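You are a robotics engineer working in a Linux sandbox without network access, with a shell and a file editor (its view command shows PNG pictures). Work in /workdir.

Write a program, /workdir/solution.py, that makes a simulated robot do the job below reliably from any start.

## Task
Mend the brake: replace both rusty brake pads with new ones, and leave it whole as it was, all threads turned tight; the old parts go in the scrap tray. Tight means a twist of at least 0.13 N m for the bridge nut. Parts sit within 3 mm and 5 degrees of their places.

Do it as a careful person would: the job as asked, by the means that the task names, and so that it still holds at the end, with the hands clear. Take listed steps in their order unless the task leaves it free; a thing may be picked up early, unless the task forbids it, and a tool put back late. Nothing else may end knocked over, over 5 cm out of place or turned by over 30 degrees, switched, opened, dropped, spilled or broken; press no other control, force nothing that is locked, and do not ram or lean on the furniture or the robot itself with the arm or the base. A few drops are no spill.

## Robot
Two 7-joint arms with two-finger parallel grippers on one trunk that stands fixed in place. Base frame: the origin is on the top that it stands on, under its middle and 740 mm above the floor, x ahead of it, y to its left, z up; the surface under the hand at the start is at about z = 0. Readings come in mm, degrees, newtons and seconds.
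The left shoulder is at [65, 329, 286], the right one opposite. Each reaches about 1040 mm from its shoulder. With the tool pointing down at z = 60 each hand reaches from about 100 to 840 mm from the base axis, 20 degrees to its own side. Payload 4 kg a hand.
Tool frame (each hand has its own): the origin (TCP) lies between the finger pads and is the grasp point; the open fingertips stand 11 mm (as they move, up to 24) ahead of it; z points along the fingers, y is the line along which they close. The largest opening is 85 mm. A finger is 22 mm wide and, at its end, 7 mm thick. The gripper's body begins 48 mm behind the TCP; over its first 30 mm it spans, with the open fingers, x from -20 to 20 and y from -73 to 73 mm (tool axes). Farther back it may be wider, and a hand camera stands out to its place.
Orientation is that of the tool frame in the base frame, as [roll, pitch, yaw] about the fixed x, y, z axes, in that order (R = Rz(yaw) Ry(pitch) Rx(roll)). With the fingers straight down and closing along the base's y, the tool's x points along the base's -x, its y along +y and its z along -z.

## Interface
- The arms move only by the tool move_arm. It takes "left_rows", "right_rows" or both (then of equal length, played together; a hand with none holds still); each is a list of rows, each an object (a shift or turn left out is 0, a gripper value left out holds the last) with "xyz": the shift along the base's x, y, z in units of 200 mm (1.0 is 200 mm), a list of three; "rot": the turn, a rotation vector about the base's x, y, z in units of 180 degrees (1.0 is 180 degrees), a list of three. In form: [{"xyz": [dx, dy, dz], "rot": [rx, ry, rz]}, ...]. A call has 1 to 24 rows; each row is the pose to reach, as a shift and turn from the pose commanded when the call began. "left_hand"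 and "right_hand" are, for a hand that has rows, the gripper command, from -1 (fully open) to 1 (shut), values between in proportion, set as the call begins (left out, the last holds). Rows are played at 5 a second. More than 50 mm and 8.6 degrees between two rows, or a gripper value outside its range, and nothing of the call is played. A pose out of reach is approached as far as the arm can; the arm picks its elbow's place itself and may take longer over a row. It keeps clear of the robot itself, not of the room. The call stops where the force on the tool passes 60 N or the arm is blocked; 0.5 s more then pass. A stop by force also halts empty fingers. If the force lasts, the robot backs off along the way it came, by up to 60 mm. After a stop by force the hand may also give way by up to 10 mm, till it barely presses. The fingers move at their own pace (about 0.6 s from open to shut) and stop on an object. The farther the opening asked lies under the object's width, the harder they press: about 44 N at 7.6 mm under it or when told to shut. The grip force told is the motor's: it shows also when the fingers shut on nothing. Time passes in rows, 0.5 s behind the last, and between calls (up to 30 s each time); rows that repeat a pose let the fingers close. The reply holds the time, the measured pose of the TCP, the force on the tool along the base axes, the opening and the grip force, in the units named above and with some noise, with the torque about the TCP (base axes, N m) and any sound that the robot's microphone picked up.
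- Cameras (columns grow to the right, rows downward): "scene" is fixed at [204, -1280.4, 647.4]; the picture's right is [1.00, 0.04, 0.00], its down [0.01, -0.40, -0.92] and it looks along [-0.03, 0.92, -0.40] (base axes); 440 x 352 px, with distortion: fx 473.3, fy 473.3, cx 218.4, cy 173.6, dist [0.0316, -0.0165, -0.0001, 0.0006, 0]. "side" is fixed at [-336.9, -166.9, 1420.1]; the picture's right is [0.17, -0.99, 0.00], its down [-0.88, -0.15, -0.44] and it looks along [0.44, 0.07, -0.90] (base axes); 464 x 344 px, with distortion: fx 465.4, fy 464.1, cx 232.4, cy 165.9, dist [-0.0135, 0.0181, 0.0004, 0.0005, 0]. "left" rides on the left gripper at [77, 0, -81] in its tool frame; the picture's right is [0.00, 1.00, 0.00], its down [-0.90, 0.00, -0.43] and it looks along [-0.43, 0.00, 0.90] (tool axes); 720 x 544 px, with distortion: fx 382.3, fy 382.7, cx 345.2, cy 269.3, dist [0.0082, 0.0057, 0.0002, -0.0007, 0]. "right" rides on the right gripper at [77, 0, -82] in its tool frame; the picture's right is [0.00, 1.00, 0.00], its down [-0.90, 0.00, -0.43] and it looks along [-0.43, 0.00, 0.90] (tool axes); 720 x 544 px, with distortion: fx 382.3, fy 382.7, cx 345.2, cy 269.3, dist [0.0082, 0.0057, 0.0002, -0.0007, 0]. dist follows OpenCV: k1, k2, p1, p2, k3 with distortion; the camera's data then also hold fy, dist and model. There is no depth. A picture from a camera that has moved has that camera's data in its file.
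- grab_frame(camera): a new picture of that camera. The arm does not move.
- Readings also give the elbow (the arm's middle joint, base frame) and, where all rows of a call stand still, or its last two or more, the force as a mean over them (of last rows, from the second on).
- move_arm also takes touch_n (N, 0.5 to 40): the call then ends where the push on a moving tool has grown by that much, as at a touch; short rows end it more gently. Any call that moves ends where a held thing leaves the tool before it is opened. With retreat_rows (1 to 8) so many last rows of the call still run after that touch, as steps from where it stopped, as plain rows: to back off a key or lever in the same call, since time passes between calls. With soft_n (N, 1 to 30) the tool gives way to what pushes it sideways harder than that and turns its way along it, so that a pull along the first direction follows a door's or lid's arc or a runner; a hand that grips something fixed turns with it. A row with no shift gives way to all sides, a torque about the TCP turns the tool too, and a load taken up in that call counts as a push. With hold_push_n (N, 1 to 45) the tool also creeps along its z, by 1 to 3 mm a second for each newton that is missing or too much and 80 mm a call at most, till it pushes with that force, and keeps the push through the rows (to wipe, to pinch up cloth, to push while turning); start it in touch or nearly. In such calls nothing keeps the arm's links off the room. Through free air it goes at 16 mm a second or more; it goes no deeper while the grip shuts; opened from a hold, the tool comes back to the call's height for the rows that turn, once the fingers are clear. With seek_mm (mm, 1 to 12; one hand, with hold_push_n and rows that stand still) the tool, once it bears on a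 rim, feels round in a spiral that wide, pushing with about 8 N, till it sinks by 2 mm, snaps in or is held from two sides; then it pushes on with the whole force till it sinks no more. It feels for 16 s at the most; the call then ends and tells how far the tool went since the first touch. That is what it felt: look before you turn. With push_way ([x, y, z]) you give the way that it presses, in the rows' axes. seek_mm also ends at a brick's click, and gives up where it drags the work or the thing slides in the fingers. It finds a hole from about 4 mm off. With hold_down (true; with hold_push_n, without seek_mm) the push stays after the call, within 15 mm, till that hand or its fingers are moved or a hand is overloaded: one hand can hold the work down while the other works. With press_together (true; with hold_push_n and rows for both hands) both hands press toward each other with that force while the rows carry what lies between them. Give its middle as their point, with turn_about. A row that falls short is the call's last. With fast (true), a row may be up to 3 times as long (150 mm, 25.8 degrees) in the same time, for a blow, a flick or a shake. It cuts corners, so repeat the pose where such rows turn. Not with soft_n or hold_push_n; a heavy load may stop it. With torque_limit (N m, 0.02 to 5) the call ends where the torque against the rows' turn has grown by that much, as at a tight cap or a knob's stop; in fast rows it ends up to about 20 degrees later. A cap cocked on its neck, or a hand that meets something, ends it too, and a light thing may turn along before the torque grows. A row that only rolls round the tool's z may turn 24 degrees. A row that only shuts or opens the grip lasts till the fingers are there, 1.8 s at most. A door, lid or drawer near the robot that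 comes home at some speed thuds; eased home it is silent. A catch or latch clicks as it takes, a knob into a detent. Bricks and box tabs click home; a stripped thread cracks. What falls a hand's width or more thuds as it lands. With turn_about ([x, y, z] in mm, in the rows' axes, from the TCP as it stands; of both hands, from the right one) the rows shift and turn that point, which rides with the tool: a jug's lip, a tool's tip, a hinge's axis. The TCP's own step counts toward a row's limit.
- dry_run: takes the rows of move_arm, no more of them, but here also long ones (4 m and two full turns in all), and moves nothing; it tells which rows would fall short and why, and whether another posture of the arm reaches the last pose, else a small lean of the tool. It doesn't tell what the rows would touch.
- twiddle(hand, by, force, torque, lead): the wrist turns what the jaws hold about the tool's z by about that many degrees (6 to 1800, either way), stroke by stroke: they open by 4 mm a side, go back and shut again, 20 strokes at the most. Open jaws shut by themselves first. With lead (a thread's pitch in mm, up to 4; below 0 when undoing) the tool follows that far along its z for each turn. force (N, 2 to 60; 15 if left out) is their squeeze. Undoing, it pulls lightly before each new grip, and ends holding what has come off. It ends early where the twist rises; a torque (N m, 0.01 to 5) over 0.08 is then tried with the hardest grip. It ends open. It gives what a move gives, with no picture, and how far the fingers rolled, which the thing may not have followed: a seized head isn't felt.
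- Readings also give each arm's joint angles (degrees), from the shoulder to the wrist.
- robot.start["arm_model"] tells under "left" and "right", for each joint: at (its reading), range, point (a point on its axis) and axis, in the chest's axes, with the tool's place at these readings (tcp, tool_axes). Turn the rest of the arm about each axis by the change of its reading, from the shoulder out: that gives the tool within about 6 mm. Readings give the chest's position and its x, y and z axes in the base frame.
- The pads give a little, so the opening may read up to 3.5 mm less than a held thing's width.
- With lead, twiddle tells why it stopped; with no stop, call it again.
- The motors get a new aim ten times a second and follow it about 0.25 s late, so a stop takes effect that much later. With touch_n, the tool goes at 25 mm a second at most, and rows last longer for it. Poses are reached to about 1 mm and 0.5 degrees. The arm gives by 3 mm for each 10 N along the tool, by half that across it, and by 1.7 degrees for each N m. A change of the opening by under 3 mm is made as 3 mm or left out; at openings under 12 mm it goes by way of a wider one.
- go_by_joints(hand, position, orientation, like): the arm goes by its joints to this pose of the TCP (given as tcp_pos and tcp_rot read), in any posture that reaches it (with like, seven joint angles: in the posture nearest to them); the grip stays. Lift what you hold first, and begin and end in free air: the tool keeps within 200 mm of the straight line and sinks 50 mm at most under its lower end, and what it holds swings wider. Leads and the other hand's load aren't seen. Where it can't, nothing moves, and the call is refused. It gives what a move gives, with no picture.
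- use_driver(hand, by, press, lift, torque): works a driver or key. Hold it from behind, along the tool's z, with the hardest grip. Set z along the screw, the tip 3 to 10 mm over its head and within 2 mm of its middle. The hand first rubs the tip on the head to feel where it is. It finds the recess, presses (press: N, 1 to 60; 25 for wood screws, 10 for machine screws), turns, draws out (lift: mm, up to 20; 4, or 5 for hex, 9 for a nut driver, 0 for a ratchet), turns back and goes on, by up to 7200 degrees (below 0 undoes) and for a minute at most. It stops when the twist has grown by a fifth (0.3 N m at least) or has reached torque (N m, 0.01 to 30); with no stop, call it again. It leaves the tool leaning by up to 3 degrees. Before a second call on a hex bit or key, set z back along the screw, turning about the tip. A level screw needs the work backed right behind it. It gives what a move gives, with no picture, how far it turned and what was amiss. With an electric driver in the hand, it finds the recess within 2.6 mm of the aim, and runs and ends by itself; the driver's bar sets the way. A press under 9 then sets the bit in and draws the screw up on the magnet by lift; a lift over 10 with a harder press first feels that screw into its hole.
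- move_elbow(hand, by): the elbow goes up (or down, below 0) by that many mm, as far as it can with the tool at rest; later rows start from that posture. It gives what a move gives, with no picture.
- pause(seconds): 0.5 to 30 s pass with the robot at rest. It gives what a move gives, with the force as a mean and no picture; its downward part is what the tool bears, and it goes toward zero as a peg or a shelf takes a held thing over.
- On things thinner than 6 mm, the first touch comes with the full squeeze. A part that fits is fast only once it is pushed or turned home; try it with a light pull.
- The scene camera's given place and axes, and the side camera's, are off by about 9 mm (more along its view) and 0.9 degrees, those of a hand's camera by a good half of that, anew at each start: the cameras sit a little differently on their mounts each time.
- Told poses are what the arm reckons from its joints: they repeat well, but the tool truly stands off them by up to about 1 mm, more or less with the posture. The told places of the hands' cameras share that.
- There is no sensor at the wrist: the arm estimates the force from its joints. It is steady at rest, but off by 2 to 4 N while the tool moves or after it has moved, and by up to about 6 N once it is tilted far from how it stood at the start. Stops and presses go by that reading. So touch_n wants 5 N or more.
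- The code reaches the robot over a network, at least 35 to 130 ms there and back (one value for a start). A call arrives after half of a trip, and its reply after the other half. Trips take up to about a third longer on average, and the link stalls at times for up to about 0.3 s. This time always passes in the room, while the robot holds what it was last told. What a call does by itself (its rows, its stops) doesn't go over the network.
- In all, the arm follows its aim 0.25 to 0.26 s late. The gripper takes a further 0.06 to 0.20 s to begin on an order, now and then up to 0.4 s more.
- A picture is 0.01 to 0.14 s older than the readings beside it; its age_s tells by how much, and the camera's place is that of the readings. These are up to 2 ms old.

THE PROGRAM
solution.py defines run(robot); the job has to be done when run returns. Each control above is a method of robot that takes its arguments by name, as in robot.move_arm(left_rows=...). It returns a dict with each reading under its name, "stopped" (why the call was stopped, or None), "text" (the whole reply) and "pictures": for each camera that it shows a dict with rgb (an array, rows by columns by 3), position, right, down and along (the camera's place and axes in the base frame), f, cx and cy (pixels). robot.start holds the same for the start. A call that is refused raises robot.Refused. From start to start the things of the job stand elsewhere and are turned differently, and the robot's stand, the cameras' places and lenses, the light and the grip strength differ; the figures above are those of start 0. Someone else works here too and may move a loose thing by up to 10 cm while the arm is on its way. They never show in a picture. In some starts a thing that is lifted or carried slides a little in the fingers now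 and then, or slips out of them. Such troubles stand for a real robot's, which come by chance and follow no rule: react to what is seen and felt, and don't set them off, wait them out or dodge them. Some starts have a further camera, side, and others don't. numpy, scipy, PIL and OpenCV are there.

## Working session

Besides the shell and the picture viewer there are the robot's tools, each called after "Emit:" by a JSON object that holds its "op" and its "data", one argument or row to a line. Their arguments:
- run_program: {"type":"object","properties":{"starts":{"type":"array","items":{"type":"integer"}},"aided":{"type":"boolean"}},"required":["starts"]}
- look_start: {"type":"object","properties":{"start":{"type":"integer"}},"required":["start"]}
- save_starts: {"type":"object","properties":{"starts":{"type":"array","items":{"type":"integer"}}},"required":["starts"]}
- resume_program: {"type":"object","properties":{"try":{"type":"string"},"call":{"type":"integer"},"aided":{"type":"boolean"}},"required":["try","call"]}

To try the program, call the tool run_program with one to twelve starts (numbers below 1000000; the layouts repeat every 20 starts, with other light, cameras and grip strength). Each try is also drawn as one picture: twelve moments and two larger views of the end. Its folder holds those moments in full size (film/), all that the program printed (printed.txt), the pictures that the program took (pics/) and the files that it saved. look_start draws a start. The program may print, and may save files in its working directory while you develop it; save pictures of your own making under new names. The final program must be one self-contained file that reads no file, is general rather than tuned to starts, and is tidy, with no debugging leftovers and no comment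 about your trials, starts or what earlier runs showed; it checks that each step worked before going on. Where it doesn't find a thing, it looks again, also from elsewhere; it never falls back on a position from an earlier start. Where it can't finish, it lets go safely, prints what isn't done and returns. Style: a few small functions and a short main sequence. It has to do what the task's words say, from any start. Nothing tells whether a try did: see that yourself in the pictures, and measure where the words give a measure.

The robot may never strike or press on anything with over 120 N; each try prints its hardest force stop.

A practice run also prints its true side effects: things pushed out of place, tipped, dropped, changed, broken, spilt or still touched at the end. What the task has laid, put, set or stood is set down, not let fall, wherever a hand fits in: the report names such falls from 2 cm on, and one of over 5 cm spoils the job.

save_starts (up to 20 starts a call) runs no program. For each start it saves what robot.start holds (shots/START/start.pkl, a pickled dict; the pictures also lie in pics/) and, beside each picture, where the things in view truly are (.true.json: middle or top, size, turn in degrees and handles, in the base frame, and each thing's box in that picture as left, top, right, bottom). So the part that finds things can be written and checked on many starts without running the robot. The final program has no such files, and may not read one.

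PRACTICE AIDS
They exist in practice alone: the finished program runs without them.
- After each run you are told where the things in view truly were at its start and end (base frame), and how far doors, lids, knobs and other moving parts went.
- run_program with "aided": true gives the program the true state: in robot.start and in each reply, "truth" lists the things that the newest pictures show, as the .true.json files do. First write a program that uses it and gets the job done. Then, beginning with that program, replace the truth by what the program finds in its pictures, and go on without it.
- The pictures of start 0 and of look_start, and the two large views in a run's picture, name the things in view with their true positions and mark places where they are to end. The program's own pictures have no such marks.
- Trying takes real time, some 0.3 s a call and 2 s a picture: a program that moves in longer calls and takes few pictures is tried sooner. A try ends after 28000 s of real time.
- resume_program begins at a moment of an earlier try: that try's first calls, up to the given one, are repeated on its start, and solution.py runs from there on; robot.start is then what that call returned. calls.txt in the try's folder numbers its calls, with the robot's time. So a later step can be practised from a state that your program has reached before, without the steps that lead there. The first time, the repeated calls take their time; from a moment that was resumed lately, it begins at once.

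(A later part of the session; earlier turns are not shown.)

View /workdir/v/a.png

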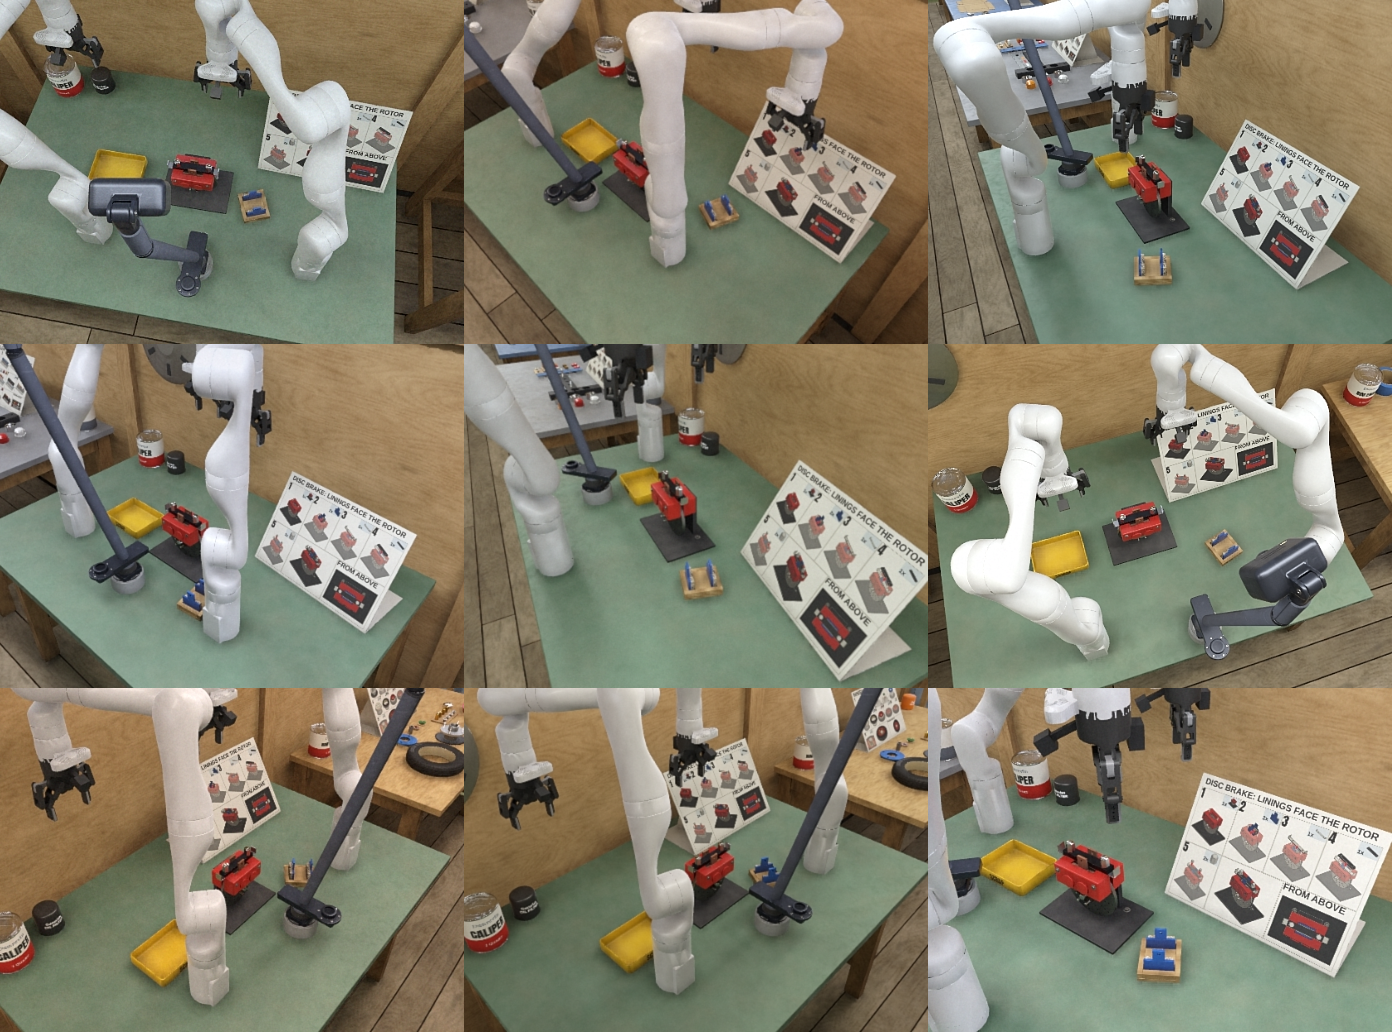

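View /workdir/v/b.png

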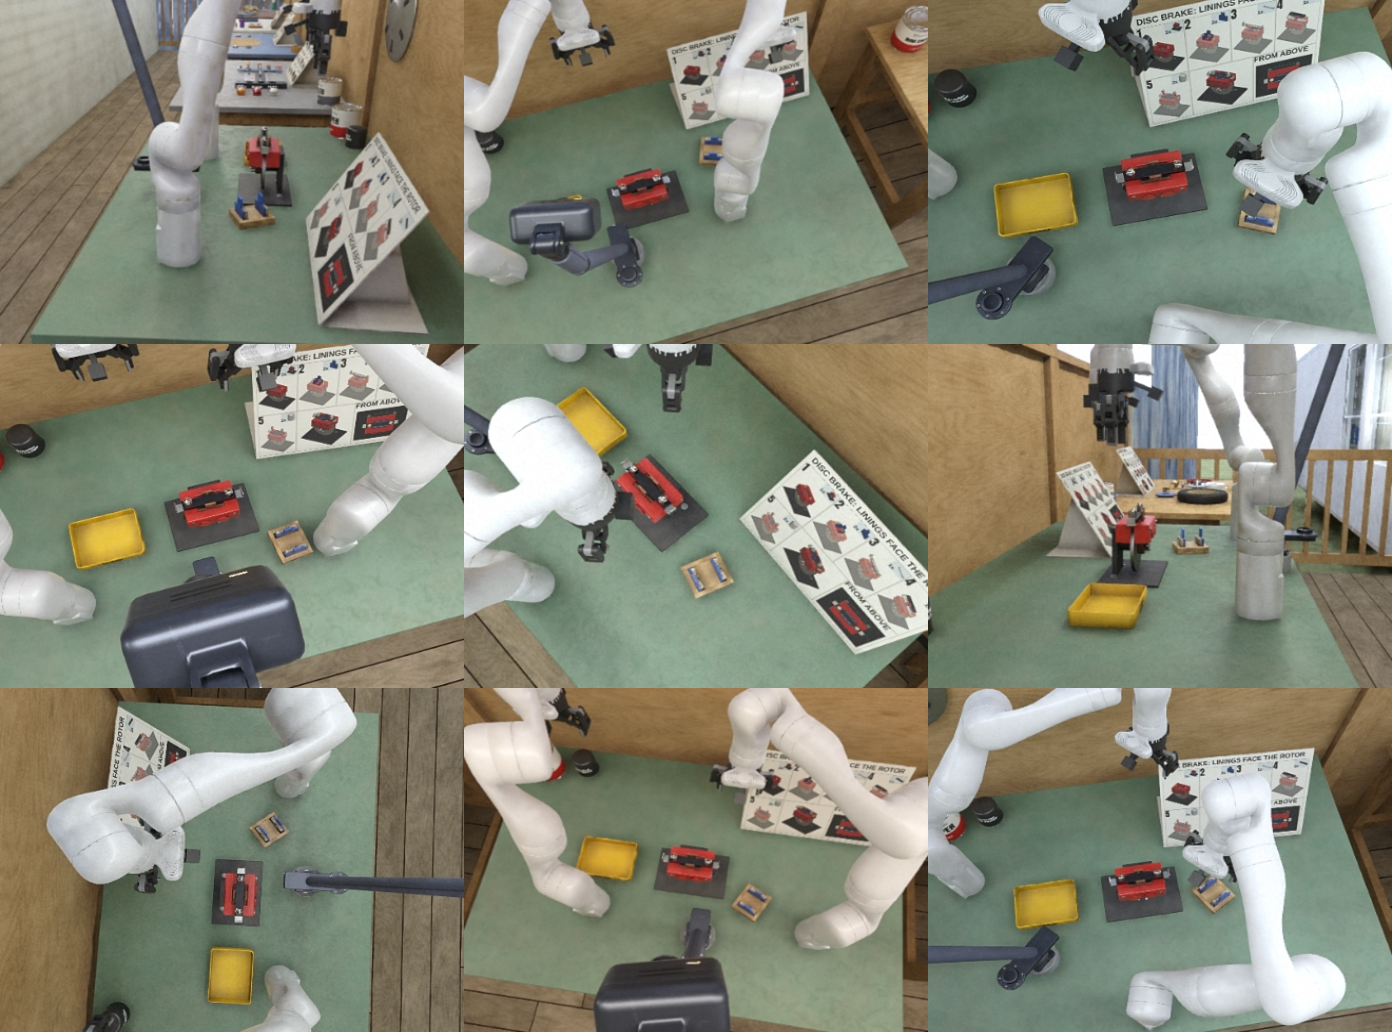

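```bash
cd /workdir; cat > lib0.py <<'EOF'
import numpy as np, cv2, pickle, json
from scipy.spatial.transform import Rotation as Rot

def rpy(a): return Rot.from_euler('xyz', a, degrees=True)
def down(yaw, tilt=0):
    return Rot.from_euler('z', yaw, degrees=True)*rpy([180,0,180])*Rot.from_euler('y', tilt, degrees=True)

class Arm:
    def __init__(s, robot, side):
        s.robot, s.side = robot, side
        s.last = robot.start
        s.sync()
    def sync(s):
        s.p = np.array(s.last[s.side+'_tcp_pos'], float); s.R = rpy(s.last[s.side+'_tcp_rot'])
    def get(s,k): return np.array(s.last[s.side+'_'+k])
    def move(s, p=None, R=None, hand=None, step=45, astep=8, hold=0, **kw):
        p = s.p if p is None else np.array(p,float); R = s.R if R is None else R
        while True:
            d = p-s.p; rv = (R*s.R.inv()).as_rotvec(degrees=True)
            n = max(1,int(np.ceil(max(np.linalg.norm(d)/step, np.linalg.norm(rv)/astep))))
            m = min(n,24-hold)
            rows=[{'xyz':list(d*k/n/200),'rot':list(rv*k/n/180)} for k in range(1,m+1)]
            if m==n: rows+= [rows[-1]]*hold
            a={s.side+'_rows':rows}
            if hand is not None: a[s.side+'_hand']=hand
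            s.last = s.robot.move_arm(**a,**kw)
            if s.last['stopped']:
                print('STOP',s.last['stopped']); s.sync(); return s.last
            s.p = s.p+d*m/n; s.R = Rot.from_rotvec(rv*m/n,degrees=True)*s.R
            if m==n: return s.last
    def shot(s):
        r=s.robot.grab_frame(camera=s.side)
        return r['pictures'][s.side]
def hand_for(w): return float(np.clip(1-2*w/85.,-1,1))
EOF
cat > probe1.py <<'EOF'
def run(robot):
    print(json.dumps(robot.start.get('truth'))[:3000])
    print([m for m in dir(robot) if not m.startswith('_')])
    r=Arm(robot,'right')
    def show(tag):
        print(tag, r.last['text']); print(list(r.last.keys()), list(r.last.get('pictures',{})))
        r.shot()
    r.move([300,50,330],down(0)); show('a')
    r.move([280,50,240],down(0)); show('b')
    r.move([250,50,215],down(0)); show('c')
    r.move([250,50,230],down(90)); show('d')
    r.move([250,0,215],down(90)); show('d')
    r.move([250,-50,170],down(90,30)); show('e')
    r.move([250,0,260],down(90)); 
    r.move([250,100,230],down(-90)); show('f')
    r.move([250,165,190],down(-90,30)); show('f')
    r.move([250,100,300],down(-90));
    r.move([250,-140,300],down(0)); show('g')
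    r.move([230,-143,130],down(0)); show('g')
    r.move([230,-143,110],down(90)); show('g')
    r.move([250,-143,300],down(0));
    r.move([330,-200,280],down(0,25)); show('h')
    r.move([330,-330,280],down(0,25)); show('h')
EOF
cat lib0.py probe1.py > solution.py
```

```text
(no output)
```

Emit:
{"op": "run_program", "data": {
  "starts": [0],
  "aided": true
}}

```text
start 0: the program ran to its end; ended at 33 s after 29 calls; force stops 0; side effects: none; picture: runs/002_start0/film.png
truly, at the start (base frame, mm): new brake pad middle [193.0, -154.0, 42.0], turned -68.0 degrees; new brake pad middle [245.0, -133.0, 42.0], turned -68.0 degrees; pad retainer clip middle [250.0, 50.0, 164.0], turned -90.0 degrees; black caliper bridge middle [250.0, 50.0, 162.0], turned -90.0 degrees; bridge nut middle [250.0, 97.0, 180.0], turned -90.0 degrees; bridge nut middle [250.0, 3.0, 180.0], turned -90.0 degrees; rusty brake pad middle [238.0, 50.0, 145.0], turned -90.0 degrees; rusty brake pad middle [262.0, 50.0, 145.0], turned 90.0 degrees; scrap top [260.0, 320.0, 4.0], turned -90.0 degrees; brake stand middle [255.0, 50.0, 90.0], turned -90.0 degrees; scrap tray middle [260.0, 320.0, 18.0], turned -90.0 degrees; slotted pad block middle [219.0, -143.0, 11.0], turned -68.0 degrees; black spin-on filter middle [600.0, 470.0, 41.0], turned -90.0 degrees
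truly, at the end (base frame, mm): new brake pad middle [193.0, -154.0, 42.0], turned -68.0 degrees; new brake pad middle [245.0, -133.0, 42.0], turned -68.0 degrees; pad retainer clip middle [250.0, 50.0, 164.0], turned -90.0 degrees; black caliper bridge middle [250.0, 50.0, 162.0], turned -90.0 degrees; bridge nut middle [250.0, 97.0, 180.0], turned -90.0 degrees; bridge nut middle [250.0, 3.0, 180.0], turned -90.0 degrees; rusty brake pad middle [238.0, 50.0, 145.0], turned -90.0 degrees; rusty brake pad middle [262.0, 50.0, 145.0], turned 90.0 degrees; scrap top [260.0, 320.0, 4.0], turned -90.0 degrees; brake leaflet middle [445.0, -350.0, 133.0], turned -93.0 degrees; slotted pad block middle [219.0, -143.0, 11.0], turned -68.0 degrees; scrap tray middle [260.0, 320.0, 18.0], turned -90.0 degrees; brake stand middle [255.0, 50.0, 90.0], turned -90.0 degrees; black spin-on filter middle [600.0, 470.0, 41.0], turned -90.0 degrees
', "right joints allow a turn about the tool's z of", 'chest position', 'chest axes', 'truth', 'pictures'] []
h t: 31.0
left_tcp_pos: [394.4, 373.8, 418.3]
left_tcp_rot: [-180.0, 0.1, 180.0]
left_force: [0.0, 0.0, 0.0]
left_wrist_torque: [0.01, 0.0, 0.0]
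left_gripper_width: 85.1
left_gripper_force: 0.1
left_joint angles: [103.4, -25.3, 77.6, 84.5, 25.1, 100.1, 157.7]
left_elbow: [110.1, 497.2, 669.0]
right_tcp_pos: [330.5, -200.0, 279.1]
right_tcp_rot: [-180.0, -25.0, 179.9]
right_force: [-0.7, 0.2, -0.8]
right_wrist_torque: [-0.07, -0.17, 0.06]
right_gripper_width: 85.1
right_gripper_force: 0.0
right_joint angles: [-25.7, 36.3, -72.2, 93.5, 16.0, 92.5, 129.9]
right_elbow: [276.0, -444.9, 628.1]
right joints allow a turn about the tool's z of: [340.0, -90.0]
chest position: [-0.1, -0.1, 285.7]
chest axes: [[1.0, 0.0001, 0.0], [-0.0001, 1.0, 0.0], [0.0, 0.0, 1.0]]
['stopped', 'text', 't', 'left_tcp_pos', 'left_tcp_rot', 'left_force', 'left_wrist_torque', 'left_gripper_width', 'left_gripper_force', 'left_joint angles', 'left_elbow', 'right_tcp_pos', 'right_tcp_rot', 'right_force', 'right_wrist_torque', 'right_gripper_width', 'right_gripper_force', 'right_joint angles', 'right_elbow', "right joints allow a turn about the tool's z of", 'chest position', 'chest axes', 'truth', 'pictures'] []
h t: 33.0
left_tcp_pos: [394.3, 373.8, 418.3]
left_tcp_rot: [-180.0, 0.1, 180.0]
left_force: [0.1, 0.0, -0.1]
left_wrist_torque: [0.03, 0.03, 0.02]
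left_gripper_width: 85.1
left_gripper_force: 0.1
left_joint angles: [103.4, -25.3, 77.6, 84.5, 25.1, 100.2, 157.7]
left_elbow: [110.1, 497.2, 669.0]
right_tcp_pos: [331.0, -328.9, 280.2]
right_tcp_rot: [180.0, -24.8, 179.9]
right_force: [0.5, -0.2, -0.9]
right_wrist_torque: [0.25, -0.06, 0.19]
right_gripper_width: 85.1
right_gripper_force: 0.0
right_joint angles: [-47.1, 35.5, -76.3, 97.0, 21.2, 96.6, 145.0]
right_elbow: [215.0, -512.2, 632.0]
right joints allow a turn about the tool's z of: [360.0, -70.0]
chest position: [-0.1, -0.1, 285.7]
chest axes: [[1.0, 0.0, 0.0], [0.0, 1.0, 0.0], [0.0, 0.0, 1.0]]
['stopped', 'text', 't', 'left_tcp_pos', 'left_tcp_rot', 'left_force', 'left_wrist_torque', 'left_gripper_width', 'left_gripper_force', 'left_joint angles', 'left_elbow', 'right_tcp_pos', 'right_tcp_rot', 'right_force', 'right_wrist_torque', 'right_gripper_width', 'right_gripper_force', 'right_joint angles', 'right_elbow', "right joints allow a turn about the tool's z of", 'chest position', 'chest axes', 'truth', 'pictures'] []
```

```bash
cd /workdir; ls runs/002_start0 runs/002_start0/pics; head -c 3800 runs/002_start0/printed.txt; cat runs/002_start0/calls.txt | cut -c1-200; cat > mont.py <<'EOF'
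import sys,cv2,numpy as np
# usage: mont.py out cols scale files...
out,cols,sc=sys.argv[1],int(sys.argv[2]),float(sys.argv[3])
ims=[]
for f in sys.argv[4:]:
    im=cv2.imread(f); im=cv2.resize(im,(int(720*sc),int(544*sc)),interpolation=cv2.INTER_AREA if sc<1 else cv2.INTER_CUBIC)
    cv2.putText(im,'/'.join(f.split('/')[-3:]).replace('/pics',''),(4,14),0,0.45,(0,255,255),1); ims.append(im)
while len(ims)%cols: ims.append(ims[0]*0)
cv2.imwrite(out,np.vstack([np.hstack(ims[i:i+cols]) for i in range(0,len(ims),cols)]))
EOF
```

```text
runs/002_start0:
calls.txt
film
film.png
pics
printed.txt
solution.py

runs/002_start0/pics:
000_left.json
000_left.png
000_right.json
000_right.png
000_scene.json
000_scene.png
000_side.json
000_side.png
002_right.json
002_right.png
004_right.json
004_right.png
006_right.json
006_right.png
009_right.json
009_right.png
011_right.json
011_right.png
013_right.json
013_right.png
017_right.json
017_right.png
019_right.json
019_right.png
023_right.json
023_right.png
025_right.json
025_right.png
027_right.json
027_right.png
031_right.json
031_right.png
033_right.json
033_right.png
[{"name": "new brake pad", "centre": [193.0, -154.0, 42.0], "size": [60.0, 14.0, 68.0], "yaw": -68.0, "tilt": 0, "foot_top_z": [8.0, 76.0]}, {"name": "new brake pad", "centre": [245.0, -133.0, 42.0], "size": [60.0, 14.0, 68.0], "yaw": -68.0, "tilt": 0, "foot_top_z": [8.0, 76.0]}, {"name": "pad retainer clip", "centre": [250.0, 50.0, 164.0], "size": [156.0, 20.0, 20.0], "yaw": -90.0, "tilt": 0, "foot_top_z": [154.0, 174.0]}, {"name": "black caliper bridge", "centre": [250.0, 50.0, 162.0], "size": [124.0, 22.0, 12.0], "yaw": -90.0, "tilt": 0, "foot_top_z": [156.0, 168.0]}, {"name": "bridge nut", "centre": [250.0, 97.0, 180.0], "size": [17.0, 20.0, 24.0], "yaw": -90.0, "tilt":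 0, "foot_top_z": [168.0, 192.0]}, {"name": "bridge nut", "centre": [250.0, 3.0, 180.0], "size": [17.0, 20.0, 24.0], "yaw": -90.0, "tilt": 0, "foot_top_z": [168.0, 192.0]}, {"name": "rusty brake pad", "centre": [238.0, 50.0, 145.0], "size": [60.0, 14.0, 68.0], "yaw": -90.0, "tilt": 0, "foot_top_z": [111.0, 179.0]}, {"name": "rusty brake pad", "centre": [262.0, 50.0, 145.0], "size": [60.0, 14.0, 68.0], "yaw": 90.0, "tilt": 0, "foot_top_z": [111.0, 179.0]}, {"name": "scrap", "top": [260.0, 320.0, 4.0], "size": [164.0, 124.0], "yaw": -90.0}, {"name": "brake stand", "centre": [255.0, 50.0, 90.0], "size": [220.0, 150.0, 180.0], "yaw": -90.0, "tilt": 0, "foot_top_z": [0.0, 180.0]}, {"name": "scrap tray", "centre": [260.0, 320.0, 18.0], "size": [170.0, 130.0, 35.0], "yaw": -90.0, "tilt": 0, "foot_top_z": [0.0, 35.0]}, {"name": "slotted pad block", "centre": [219.0, -143.0, 11.0], "size": [84.0, 96.0, 22.0], "yaw": -68.0, "tilt": 0, "foot_top_z": [0.0, 22.0]}, {"name": "black spin-on filter", "centre": [600.0, 470.0, 41.0], "size": [76.0, 76.0, 82.0], "yaw": -90.0, "tilt": 0, "foot_top_z": [0.0, 82.0]}]
['Refused', 'start']
a t: 1.3
left_tcp_pos: [394.3, 373.8, 418.3]
left_tcp_rot: [-180.0, 0.1, 180.0]
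left_force: [0.0, 0.0, 0.0]
left_wrist_torque: [0.0, 0.0, 0.0]
left_gripper_width: 85.1
left_gripper_force: 0.1
left_joint angles: [103.4, -25.2, 77.6, 84.5, 25.1, 100.2, 157.7]
left_elbow: [110.1, 497.2, 669.0]
right_tcp_pos: [300.0, 50.4, 330.0]
right_tcp_rot: [-179.9, 0.0, 179.9]
right_force: [0.4, 0.4, 0.0]
right_wrist_torque: [-0.11, -0.26, 0.12]
right_gripper_width: 85.1
right_gripper_force: 0.0
right_joint angles: [55.1, 19.4, -3.7, 78.6, 1.3, 82.2, 121.2]
right_elbow: [144.0, -219.0, 682.9]
right joints allow a turn about the tool's z of: [350.0, -60.0]
chest position: [-0.1, -0.1, 285.7]
chest axes: [[1.0, 0.0, 0.0], [0.0, 1.0, 0.0], [0.0, 0.0, 1.0]]
['stopped', 'text', 't', 'left_tcp_pos', 'left_tcp_rot', 'left_force', 'left_wrist_torque', 'left_gripper_width', 'left_gripper_force', 'left_joint angles', 'left_elbow', 'right_tcp_pos', 'right_tcp_rot', 'right_force', 'right_wrist_torque', 'right_gripper_width', 'right_gripper_force', 'right_joint angles', 'right_elbow', "right joints allow a turn about the tool's z of", 'chest position', 'chest axes', 'truth', 'pictures'] []
b t: 2.5
left_tcp_pos: [394.3, 373.8, 418.3]
left_tcp_rot: [-180.0, 0.1, 180.0]
left_force: [0.0, 0.0, -0.1]
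left_wrist_torque: [0.01, -0.01, 0.0]
left_gripper_width: 85.1
left_gripper_force: 0.0
left_joint angles: [103.4, -25.2, 77.6, 84.5, 25.1, 100.1, 157.7]
left_elbow: [110.1, 497.2, 669.0]
right_tcp_pos: [279.9, 50.4, 239.7]
right_tcp_rot: [-179.9, 0.0, 179.9]
right_force: [0.6, 0.1, -1.0]
right_wrist_torque: [-0.05, -0.04, 0.17]
right_gripper_width: 85.1
right_gripper_force: 0.0
right_joint angles: [56.0, 21.6, -5.4, 92.7, 2.2, 66.0, 118.1]
right_elbow: [150.8, -205.0, 677.2]
right joints allow a turn about the tool's z of: [360.0, -110.0]
chest position: [-0.1, -0.1, 285.7]
chest axes: [[1.0, 0.0, 0.0], [0.0, 1.0, 0.0], [0.0, 0.0, 1.0]]
['stopped', 'text', 't', 'left_tcp_pos', 'left_tcp1 1.3 s move_arm
2 1.4 s grab_frame
3 2.5 s move_arm
4 2.6 s grab_frame
5 3.4 s move_arm
6 3.4 s grab_frame
7 6.6 s move_arm
8 6.7 s grab_frame
9 7.6 s move_arm
10 7.7 s grab_frame
11 9.0 s move_arm
12 9.1 s grab_frame
13 10.6 s move_arm
14 15.7 s move_arm
15 15.8 s grab_frame
16 17.2 s move_arm
17 17.2 s grab_frame
18 18.8 s move_arm
19 21.9 s move_arm
20 22.0 s grab_frame
21 23.3 s move_arm
22 23.4 s grab_frame
23 26.4 s move_arm
24 26.4 s grab_frame
25 29.4 s move_arm
26 31.0 s move_arm
27 31.1 s grab_frame
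28 33.0 s move_arm
29 33.0 s grab_frame
```

```bash
cd /workdir; P=runs/002_start0/pics; python3 mont.py v/a.png 2 1 $P/004_right.png $P/006_right.png $P/009_right.png $P/011_right.png;  python3 mont.py v/b.png 2 1 $P/013_right.png $P/017_right.png $P/019_right.png $P/025_right.png; python3 mont.py v/c.png 2 1 $P/023_right.png $P/027_right.png $P/031_right.png $P/033_right.png
```

```text
(no output)
```

View /workdir/v/a.png

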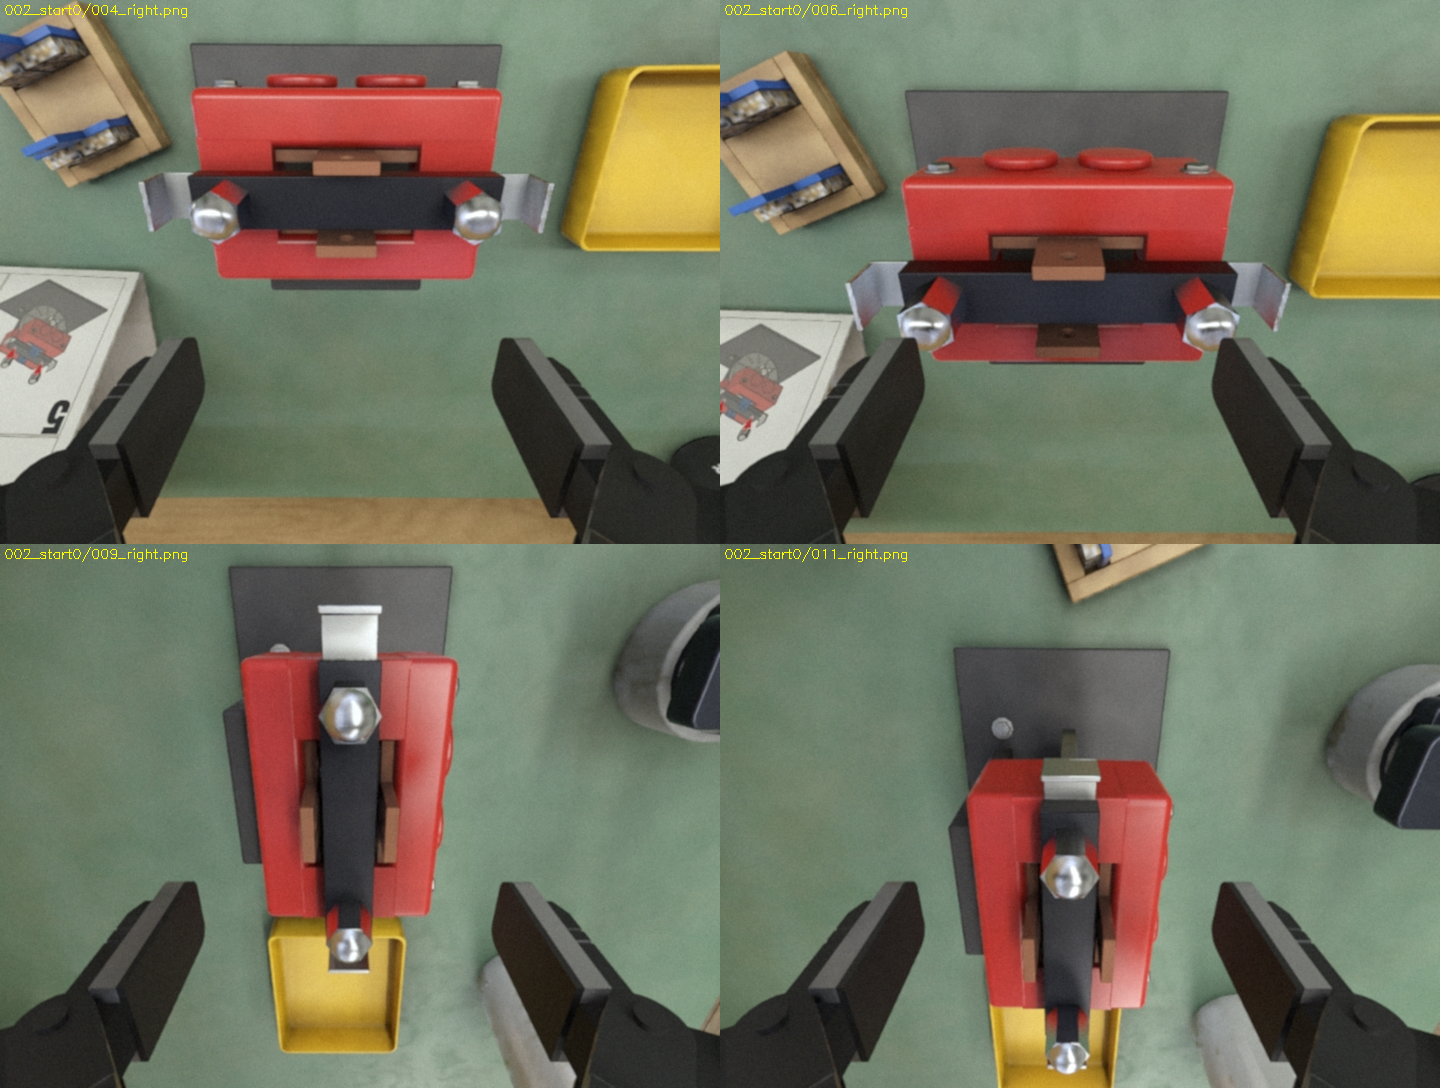

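View /workdir/v/b.png

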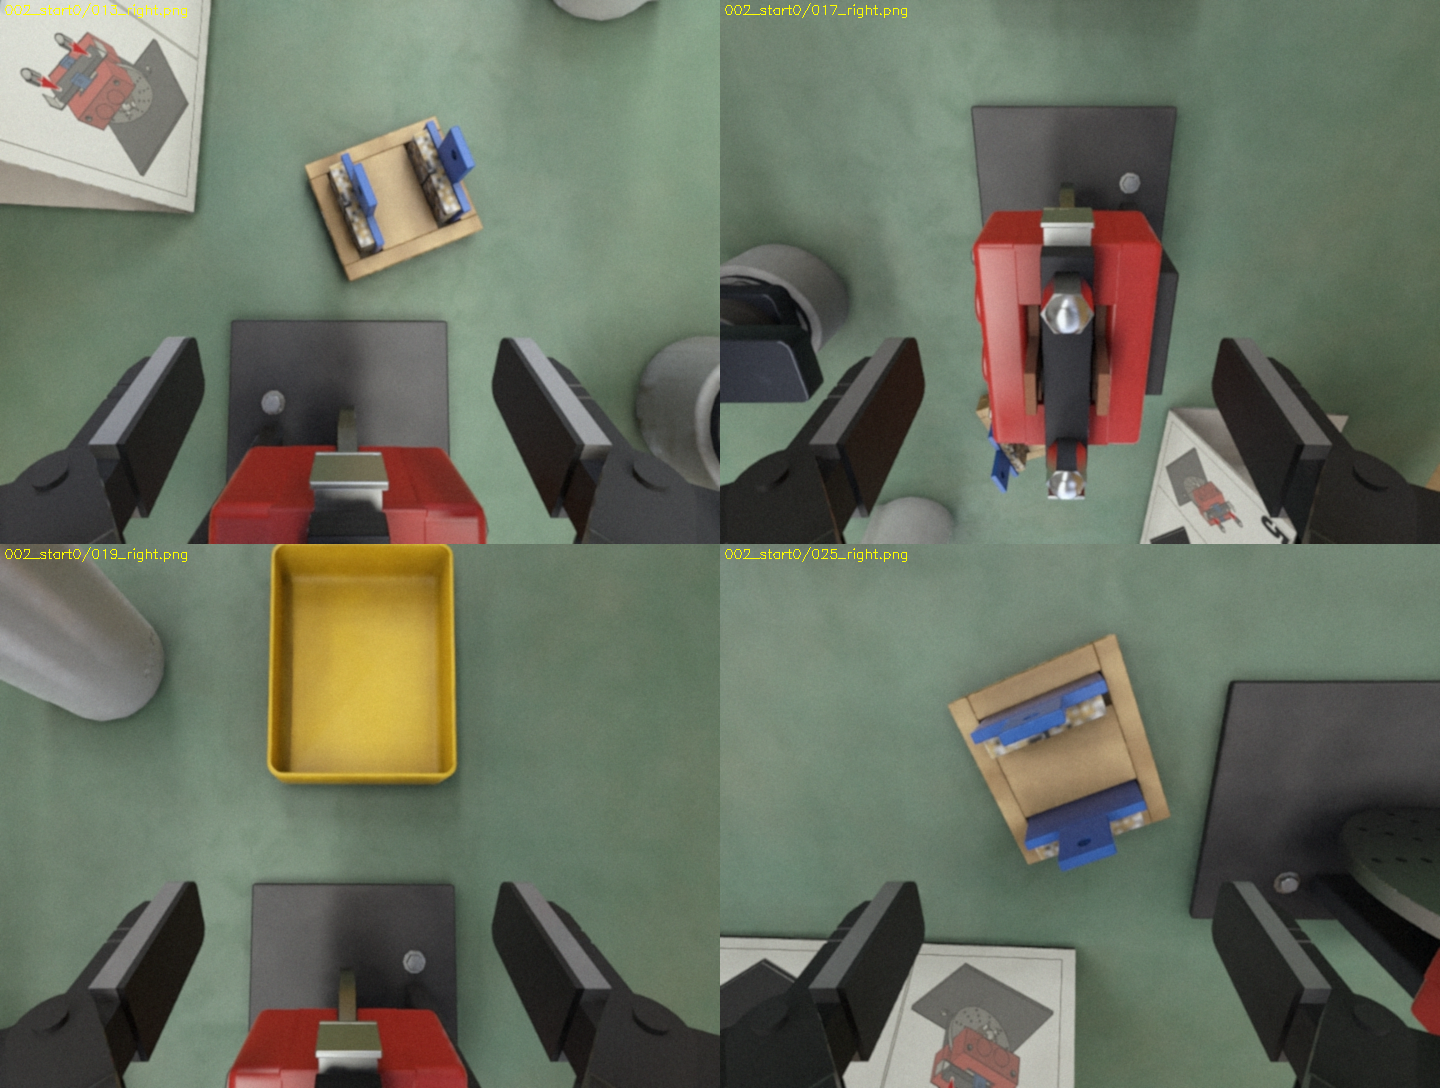

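View /workdir/v/c.png

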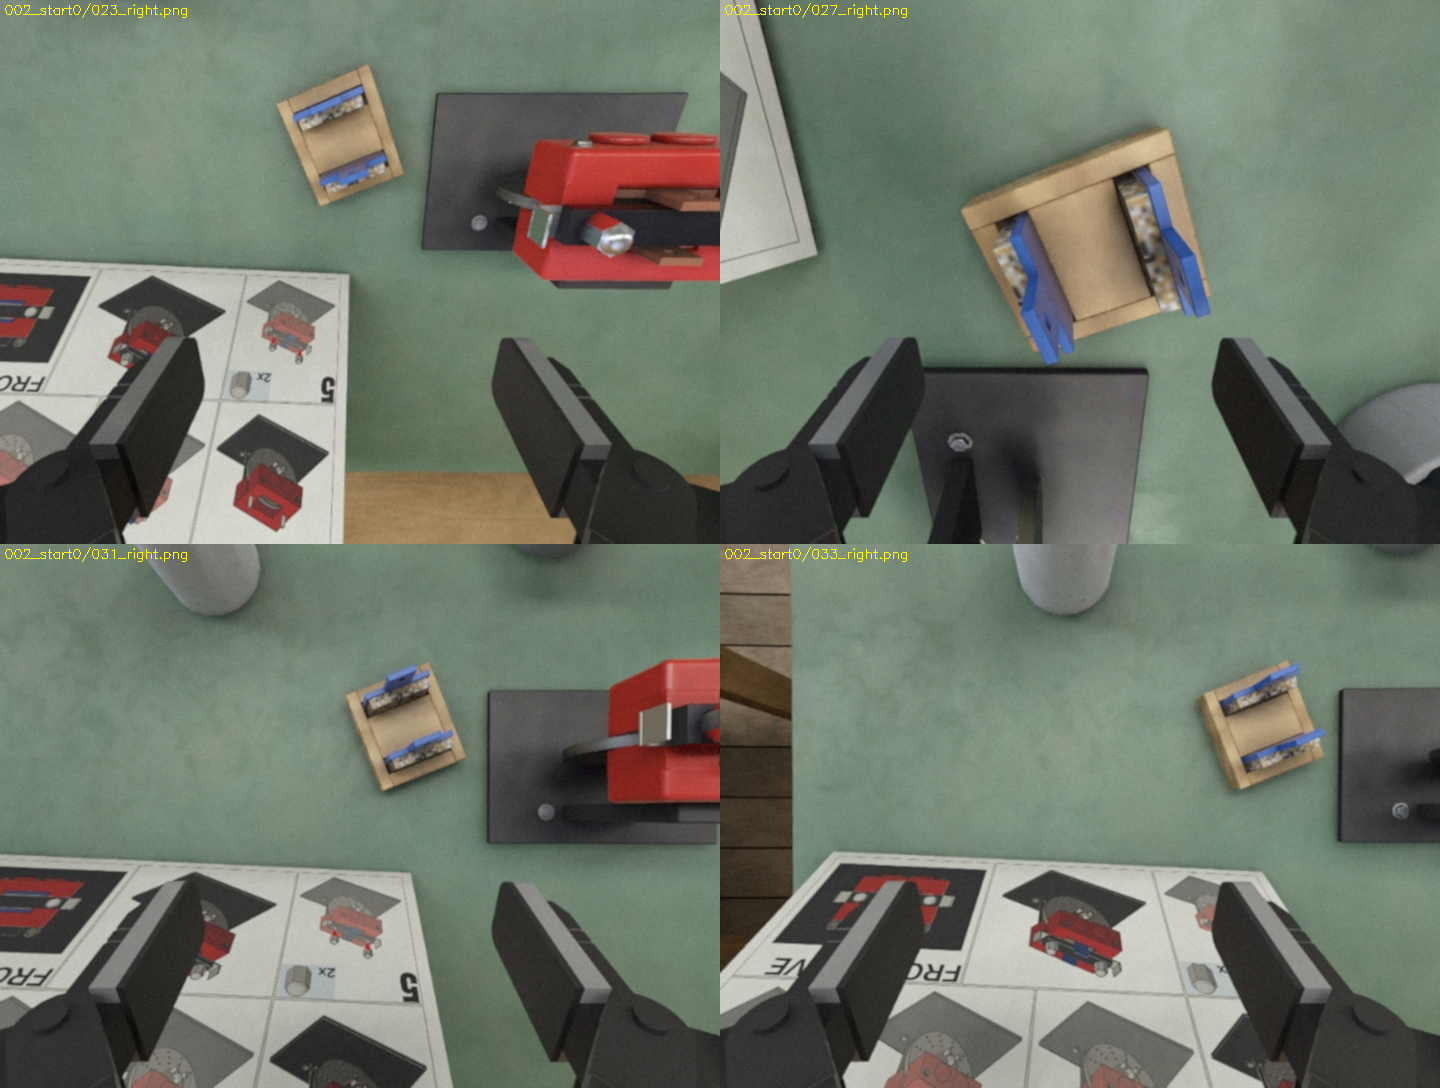

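```bash
cd /workdir; cat > probe1.py <<'EOF'
def run(robot):
    r=Arm(robot,'right')
    def show(tag):
        print(tag, r.get('tcp_pos'), r.get('tcp_rot'), r.get('joint angles'))
        r.shot()
    r.move([380,-250,330],down(0,-20)); show('h')
    r.move([400,-220,280],down(0,-20)); show('h')
    r.move([400,-350,280],down(0,-20)); show('h')
    r.move([400,-480,280],down(0,-20)); show('h')
    r.move([360,-400,170],down(0,-20)); show('h')
    r.move([360,-240,170],down(0,-20)); show('h')
    r.move([300,-100,330],down(0));
    r.move([250,-60,250],down(90,-25)); show('e')
    r.move([250,-60,190],down(90,-45)); show('e')
    r.move([250,-60,300],down(90));
    r.move([330,50,300],down(170));
    r.move([330,50,200],down(170,-30)); show('e')
EOF
cat lib0.py probe1.py > solution.py
```

```text
(no output)
```

Emit:
{"op": "run_program", "data": {
  "starts": [0],
  "aided": true
}}

```text
start 0: the program ran to its end; ended at 20 s after 21 calls; force stops 0; side effects: none; picture: runs/003_start0/film.png
truly, at the start (base frame, mm): new brake pad middle [193.0, -154.0, 42.0], turned -68.0 degrees; new brake pad middle [245.0, -133.0, 42.0], turned -68.0 degrees; pad retainer clip middle [250.0, 50.0, 164.0], turned -90.0 degrees; black caliper bridge middle [250.0, 50.0, 162.0], turned -90.0 degrees; bridge nut middle [250.0, 97.0, 180.0], turned -90.0 degrees; bridge nut middle [250.0, 3.0, 180.0], turned -90.0 degrees; rusty brake pad middle [238.0, 50.0, 145.0], turned -90.0 degrees; rusty brake pad middle [262.0, 50.0, 145.0], turned 90.0 degrees; scrap top [260.0, 320.0, 4.0], turned -90.0 degrees; brake stand middle [255.0, 50.0, 90.0], turned -90.0 degrees; scrap tray middle [260.0, 320.0, 18.0], turned -90.0 degrees; slotted pad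 block middle [219.0, -143.0, 11.0], turned -68.0 degrees; black spin-on filter middle [600.0, 470.0, 41.0], turned -90.0 degrees
truly, at the end (base frame, mm): new brake pad middle [193.0, -154.0, 42.0], turned -68.0 degrees; new brake pad middle [245.0, -133.0, 42.0], turned -68.0 degrees; pad retainer clip middle [250.0, 50.0, 164.0], turned -90.0 degrees; black caliper bridge middle [250.0, 50.0, 162.0], turned -90.0 degrees; bridge nut middle [250.0, 97.0, 180.0], turned -90.0 degrees; bridge nut middle [250.0, 3.0, 180.0], turned -90.0 degrees; rusty brake pad middle [238.0, 50.0, 145.0], turned -90.0 degrees; rusty brake pad middle [262.0, 50.0, 145.0], turned 90.0 degrees; scrap top [260.0, 320.0, 4.0], turned -90.0 degrees; brake stand middle [255.0, 50.0, 90.0], turned -90.0 degrees; slotted pad block middle [219.0, -143.0, 11.0], turned -68.0 degrees; brake leaflet middle [445.0, -350.0, 133.0], turned -93.0 degrees; scrap tray middle [260.0, 320.0, 18.0], turned -90.0 degrees; black spin-on filter middle [600.0, 470.0, 41.0], turned -90.0 degrees
h [ 380.  -250.3  330.4] [179.7  20.1 179.9] [ 31.2 -10.9   9.2 115.2  10.6  57.2 153.7]
h [ 400.4 -220.1  280. ] [-179.7   19.7 -179.8] [ 32.2  -3.4   6.8 118.7  12.2  47.5 147.9]
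h [ 400.6 -349.7  280. ] [-180.    19.9 -179.9] [ 35.8  -9.5  35.2 122.5   7.7  45.6 175.7]
h [ 400.3 -479.8  279.3] [ 179.8   19.8 -179.9] [ 67.8 -28.5  73.6 117.7  30.4  53.4 174.1]
h [ 360.3 -399.8  169.8] [-179.8   19.8 -179.8] [ 80.3 -23.2  82.9 141.5  48.1  28.9 146. ]
h [ 359.9 -239.8  170.5] [-179.7   19.9 -179.9] [126.1  -5.1 100.9 140.3  34.1  24.2 126.2]
e [249.5 -59.6 249.6] [-179.7   24.8  -89.5] [145.8 -46.9  62.2 128.7  46.6  56.4 166.9]
e [250.4 -59.6 201.4] [179.9  41.4 -90. ] [147.4 -73.1  58.5 145.1  76.5  56.8 145.8]
e [257.2 -51.6 211. ] [151.1   5.5 -83.6] [173.6 -72.7  75.1 101.1  41.1  93.4 175.4]
```

```bash
cd /workdir; P=runs/003_start0/pics; ls $P/*right.png; F=($(ls $P/*right.png)); python3 - <<'EOF'
import cv2,glob,numpy as np
F=sorted(glob.glob('/workdir/runs/003_start0/pics/*right.png'))[1:]
ims=[cv2.imread(f)[::-1,::-1] for f in F]
cv2.imwrite('/workdir/v/a.png',np.vstack([np.hstack(ims[0:2]),np.hstack(ims[2:4])]))
cv2.imwrite('/workdir/v/b.png',np.vstack([np.hstack(ims[4:6]),np.hstack(ims[6:8])]))
EOF
```

```text
runs/003_start0/pics/000_right.png
runs/003_start0/pics/002_right.png
runs/003_start0/pics/004_right.png
runs/003_start0/pics/006_right.png
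runs/003_start0/pics/009_right.png
runs/003_start0/pics/011_right.png
runs/003_start0/pics/013_right.png
runs/003_start0/pics/017_right.png
runs/003_start0/pics/019_right.png
runs/003_start0/pics/024_right.png
```

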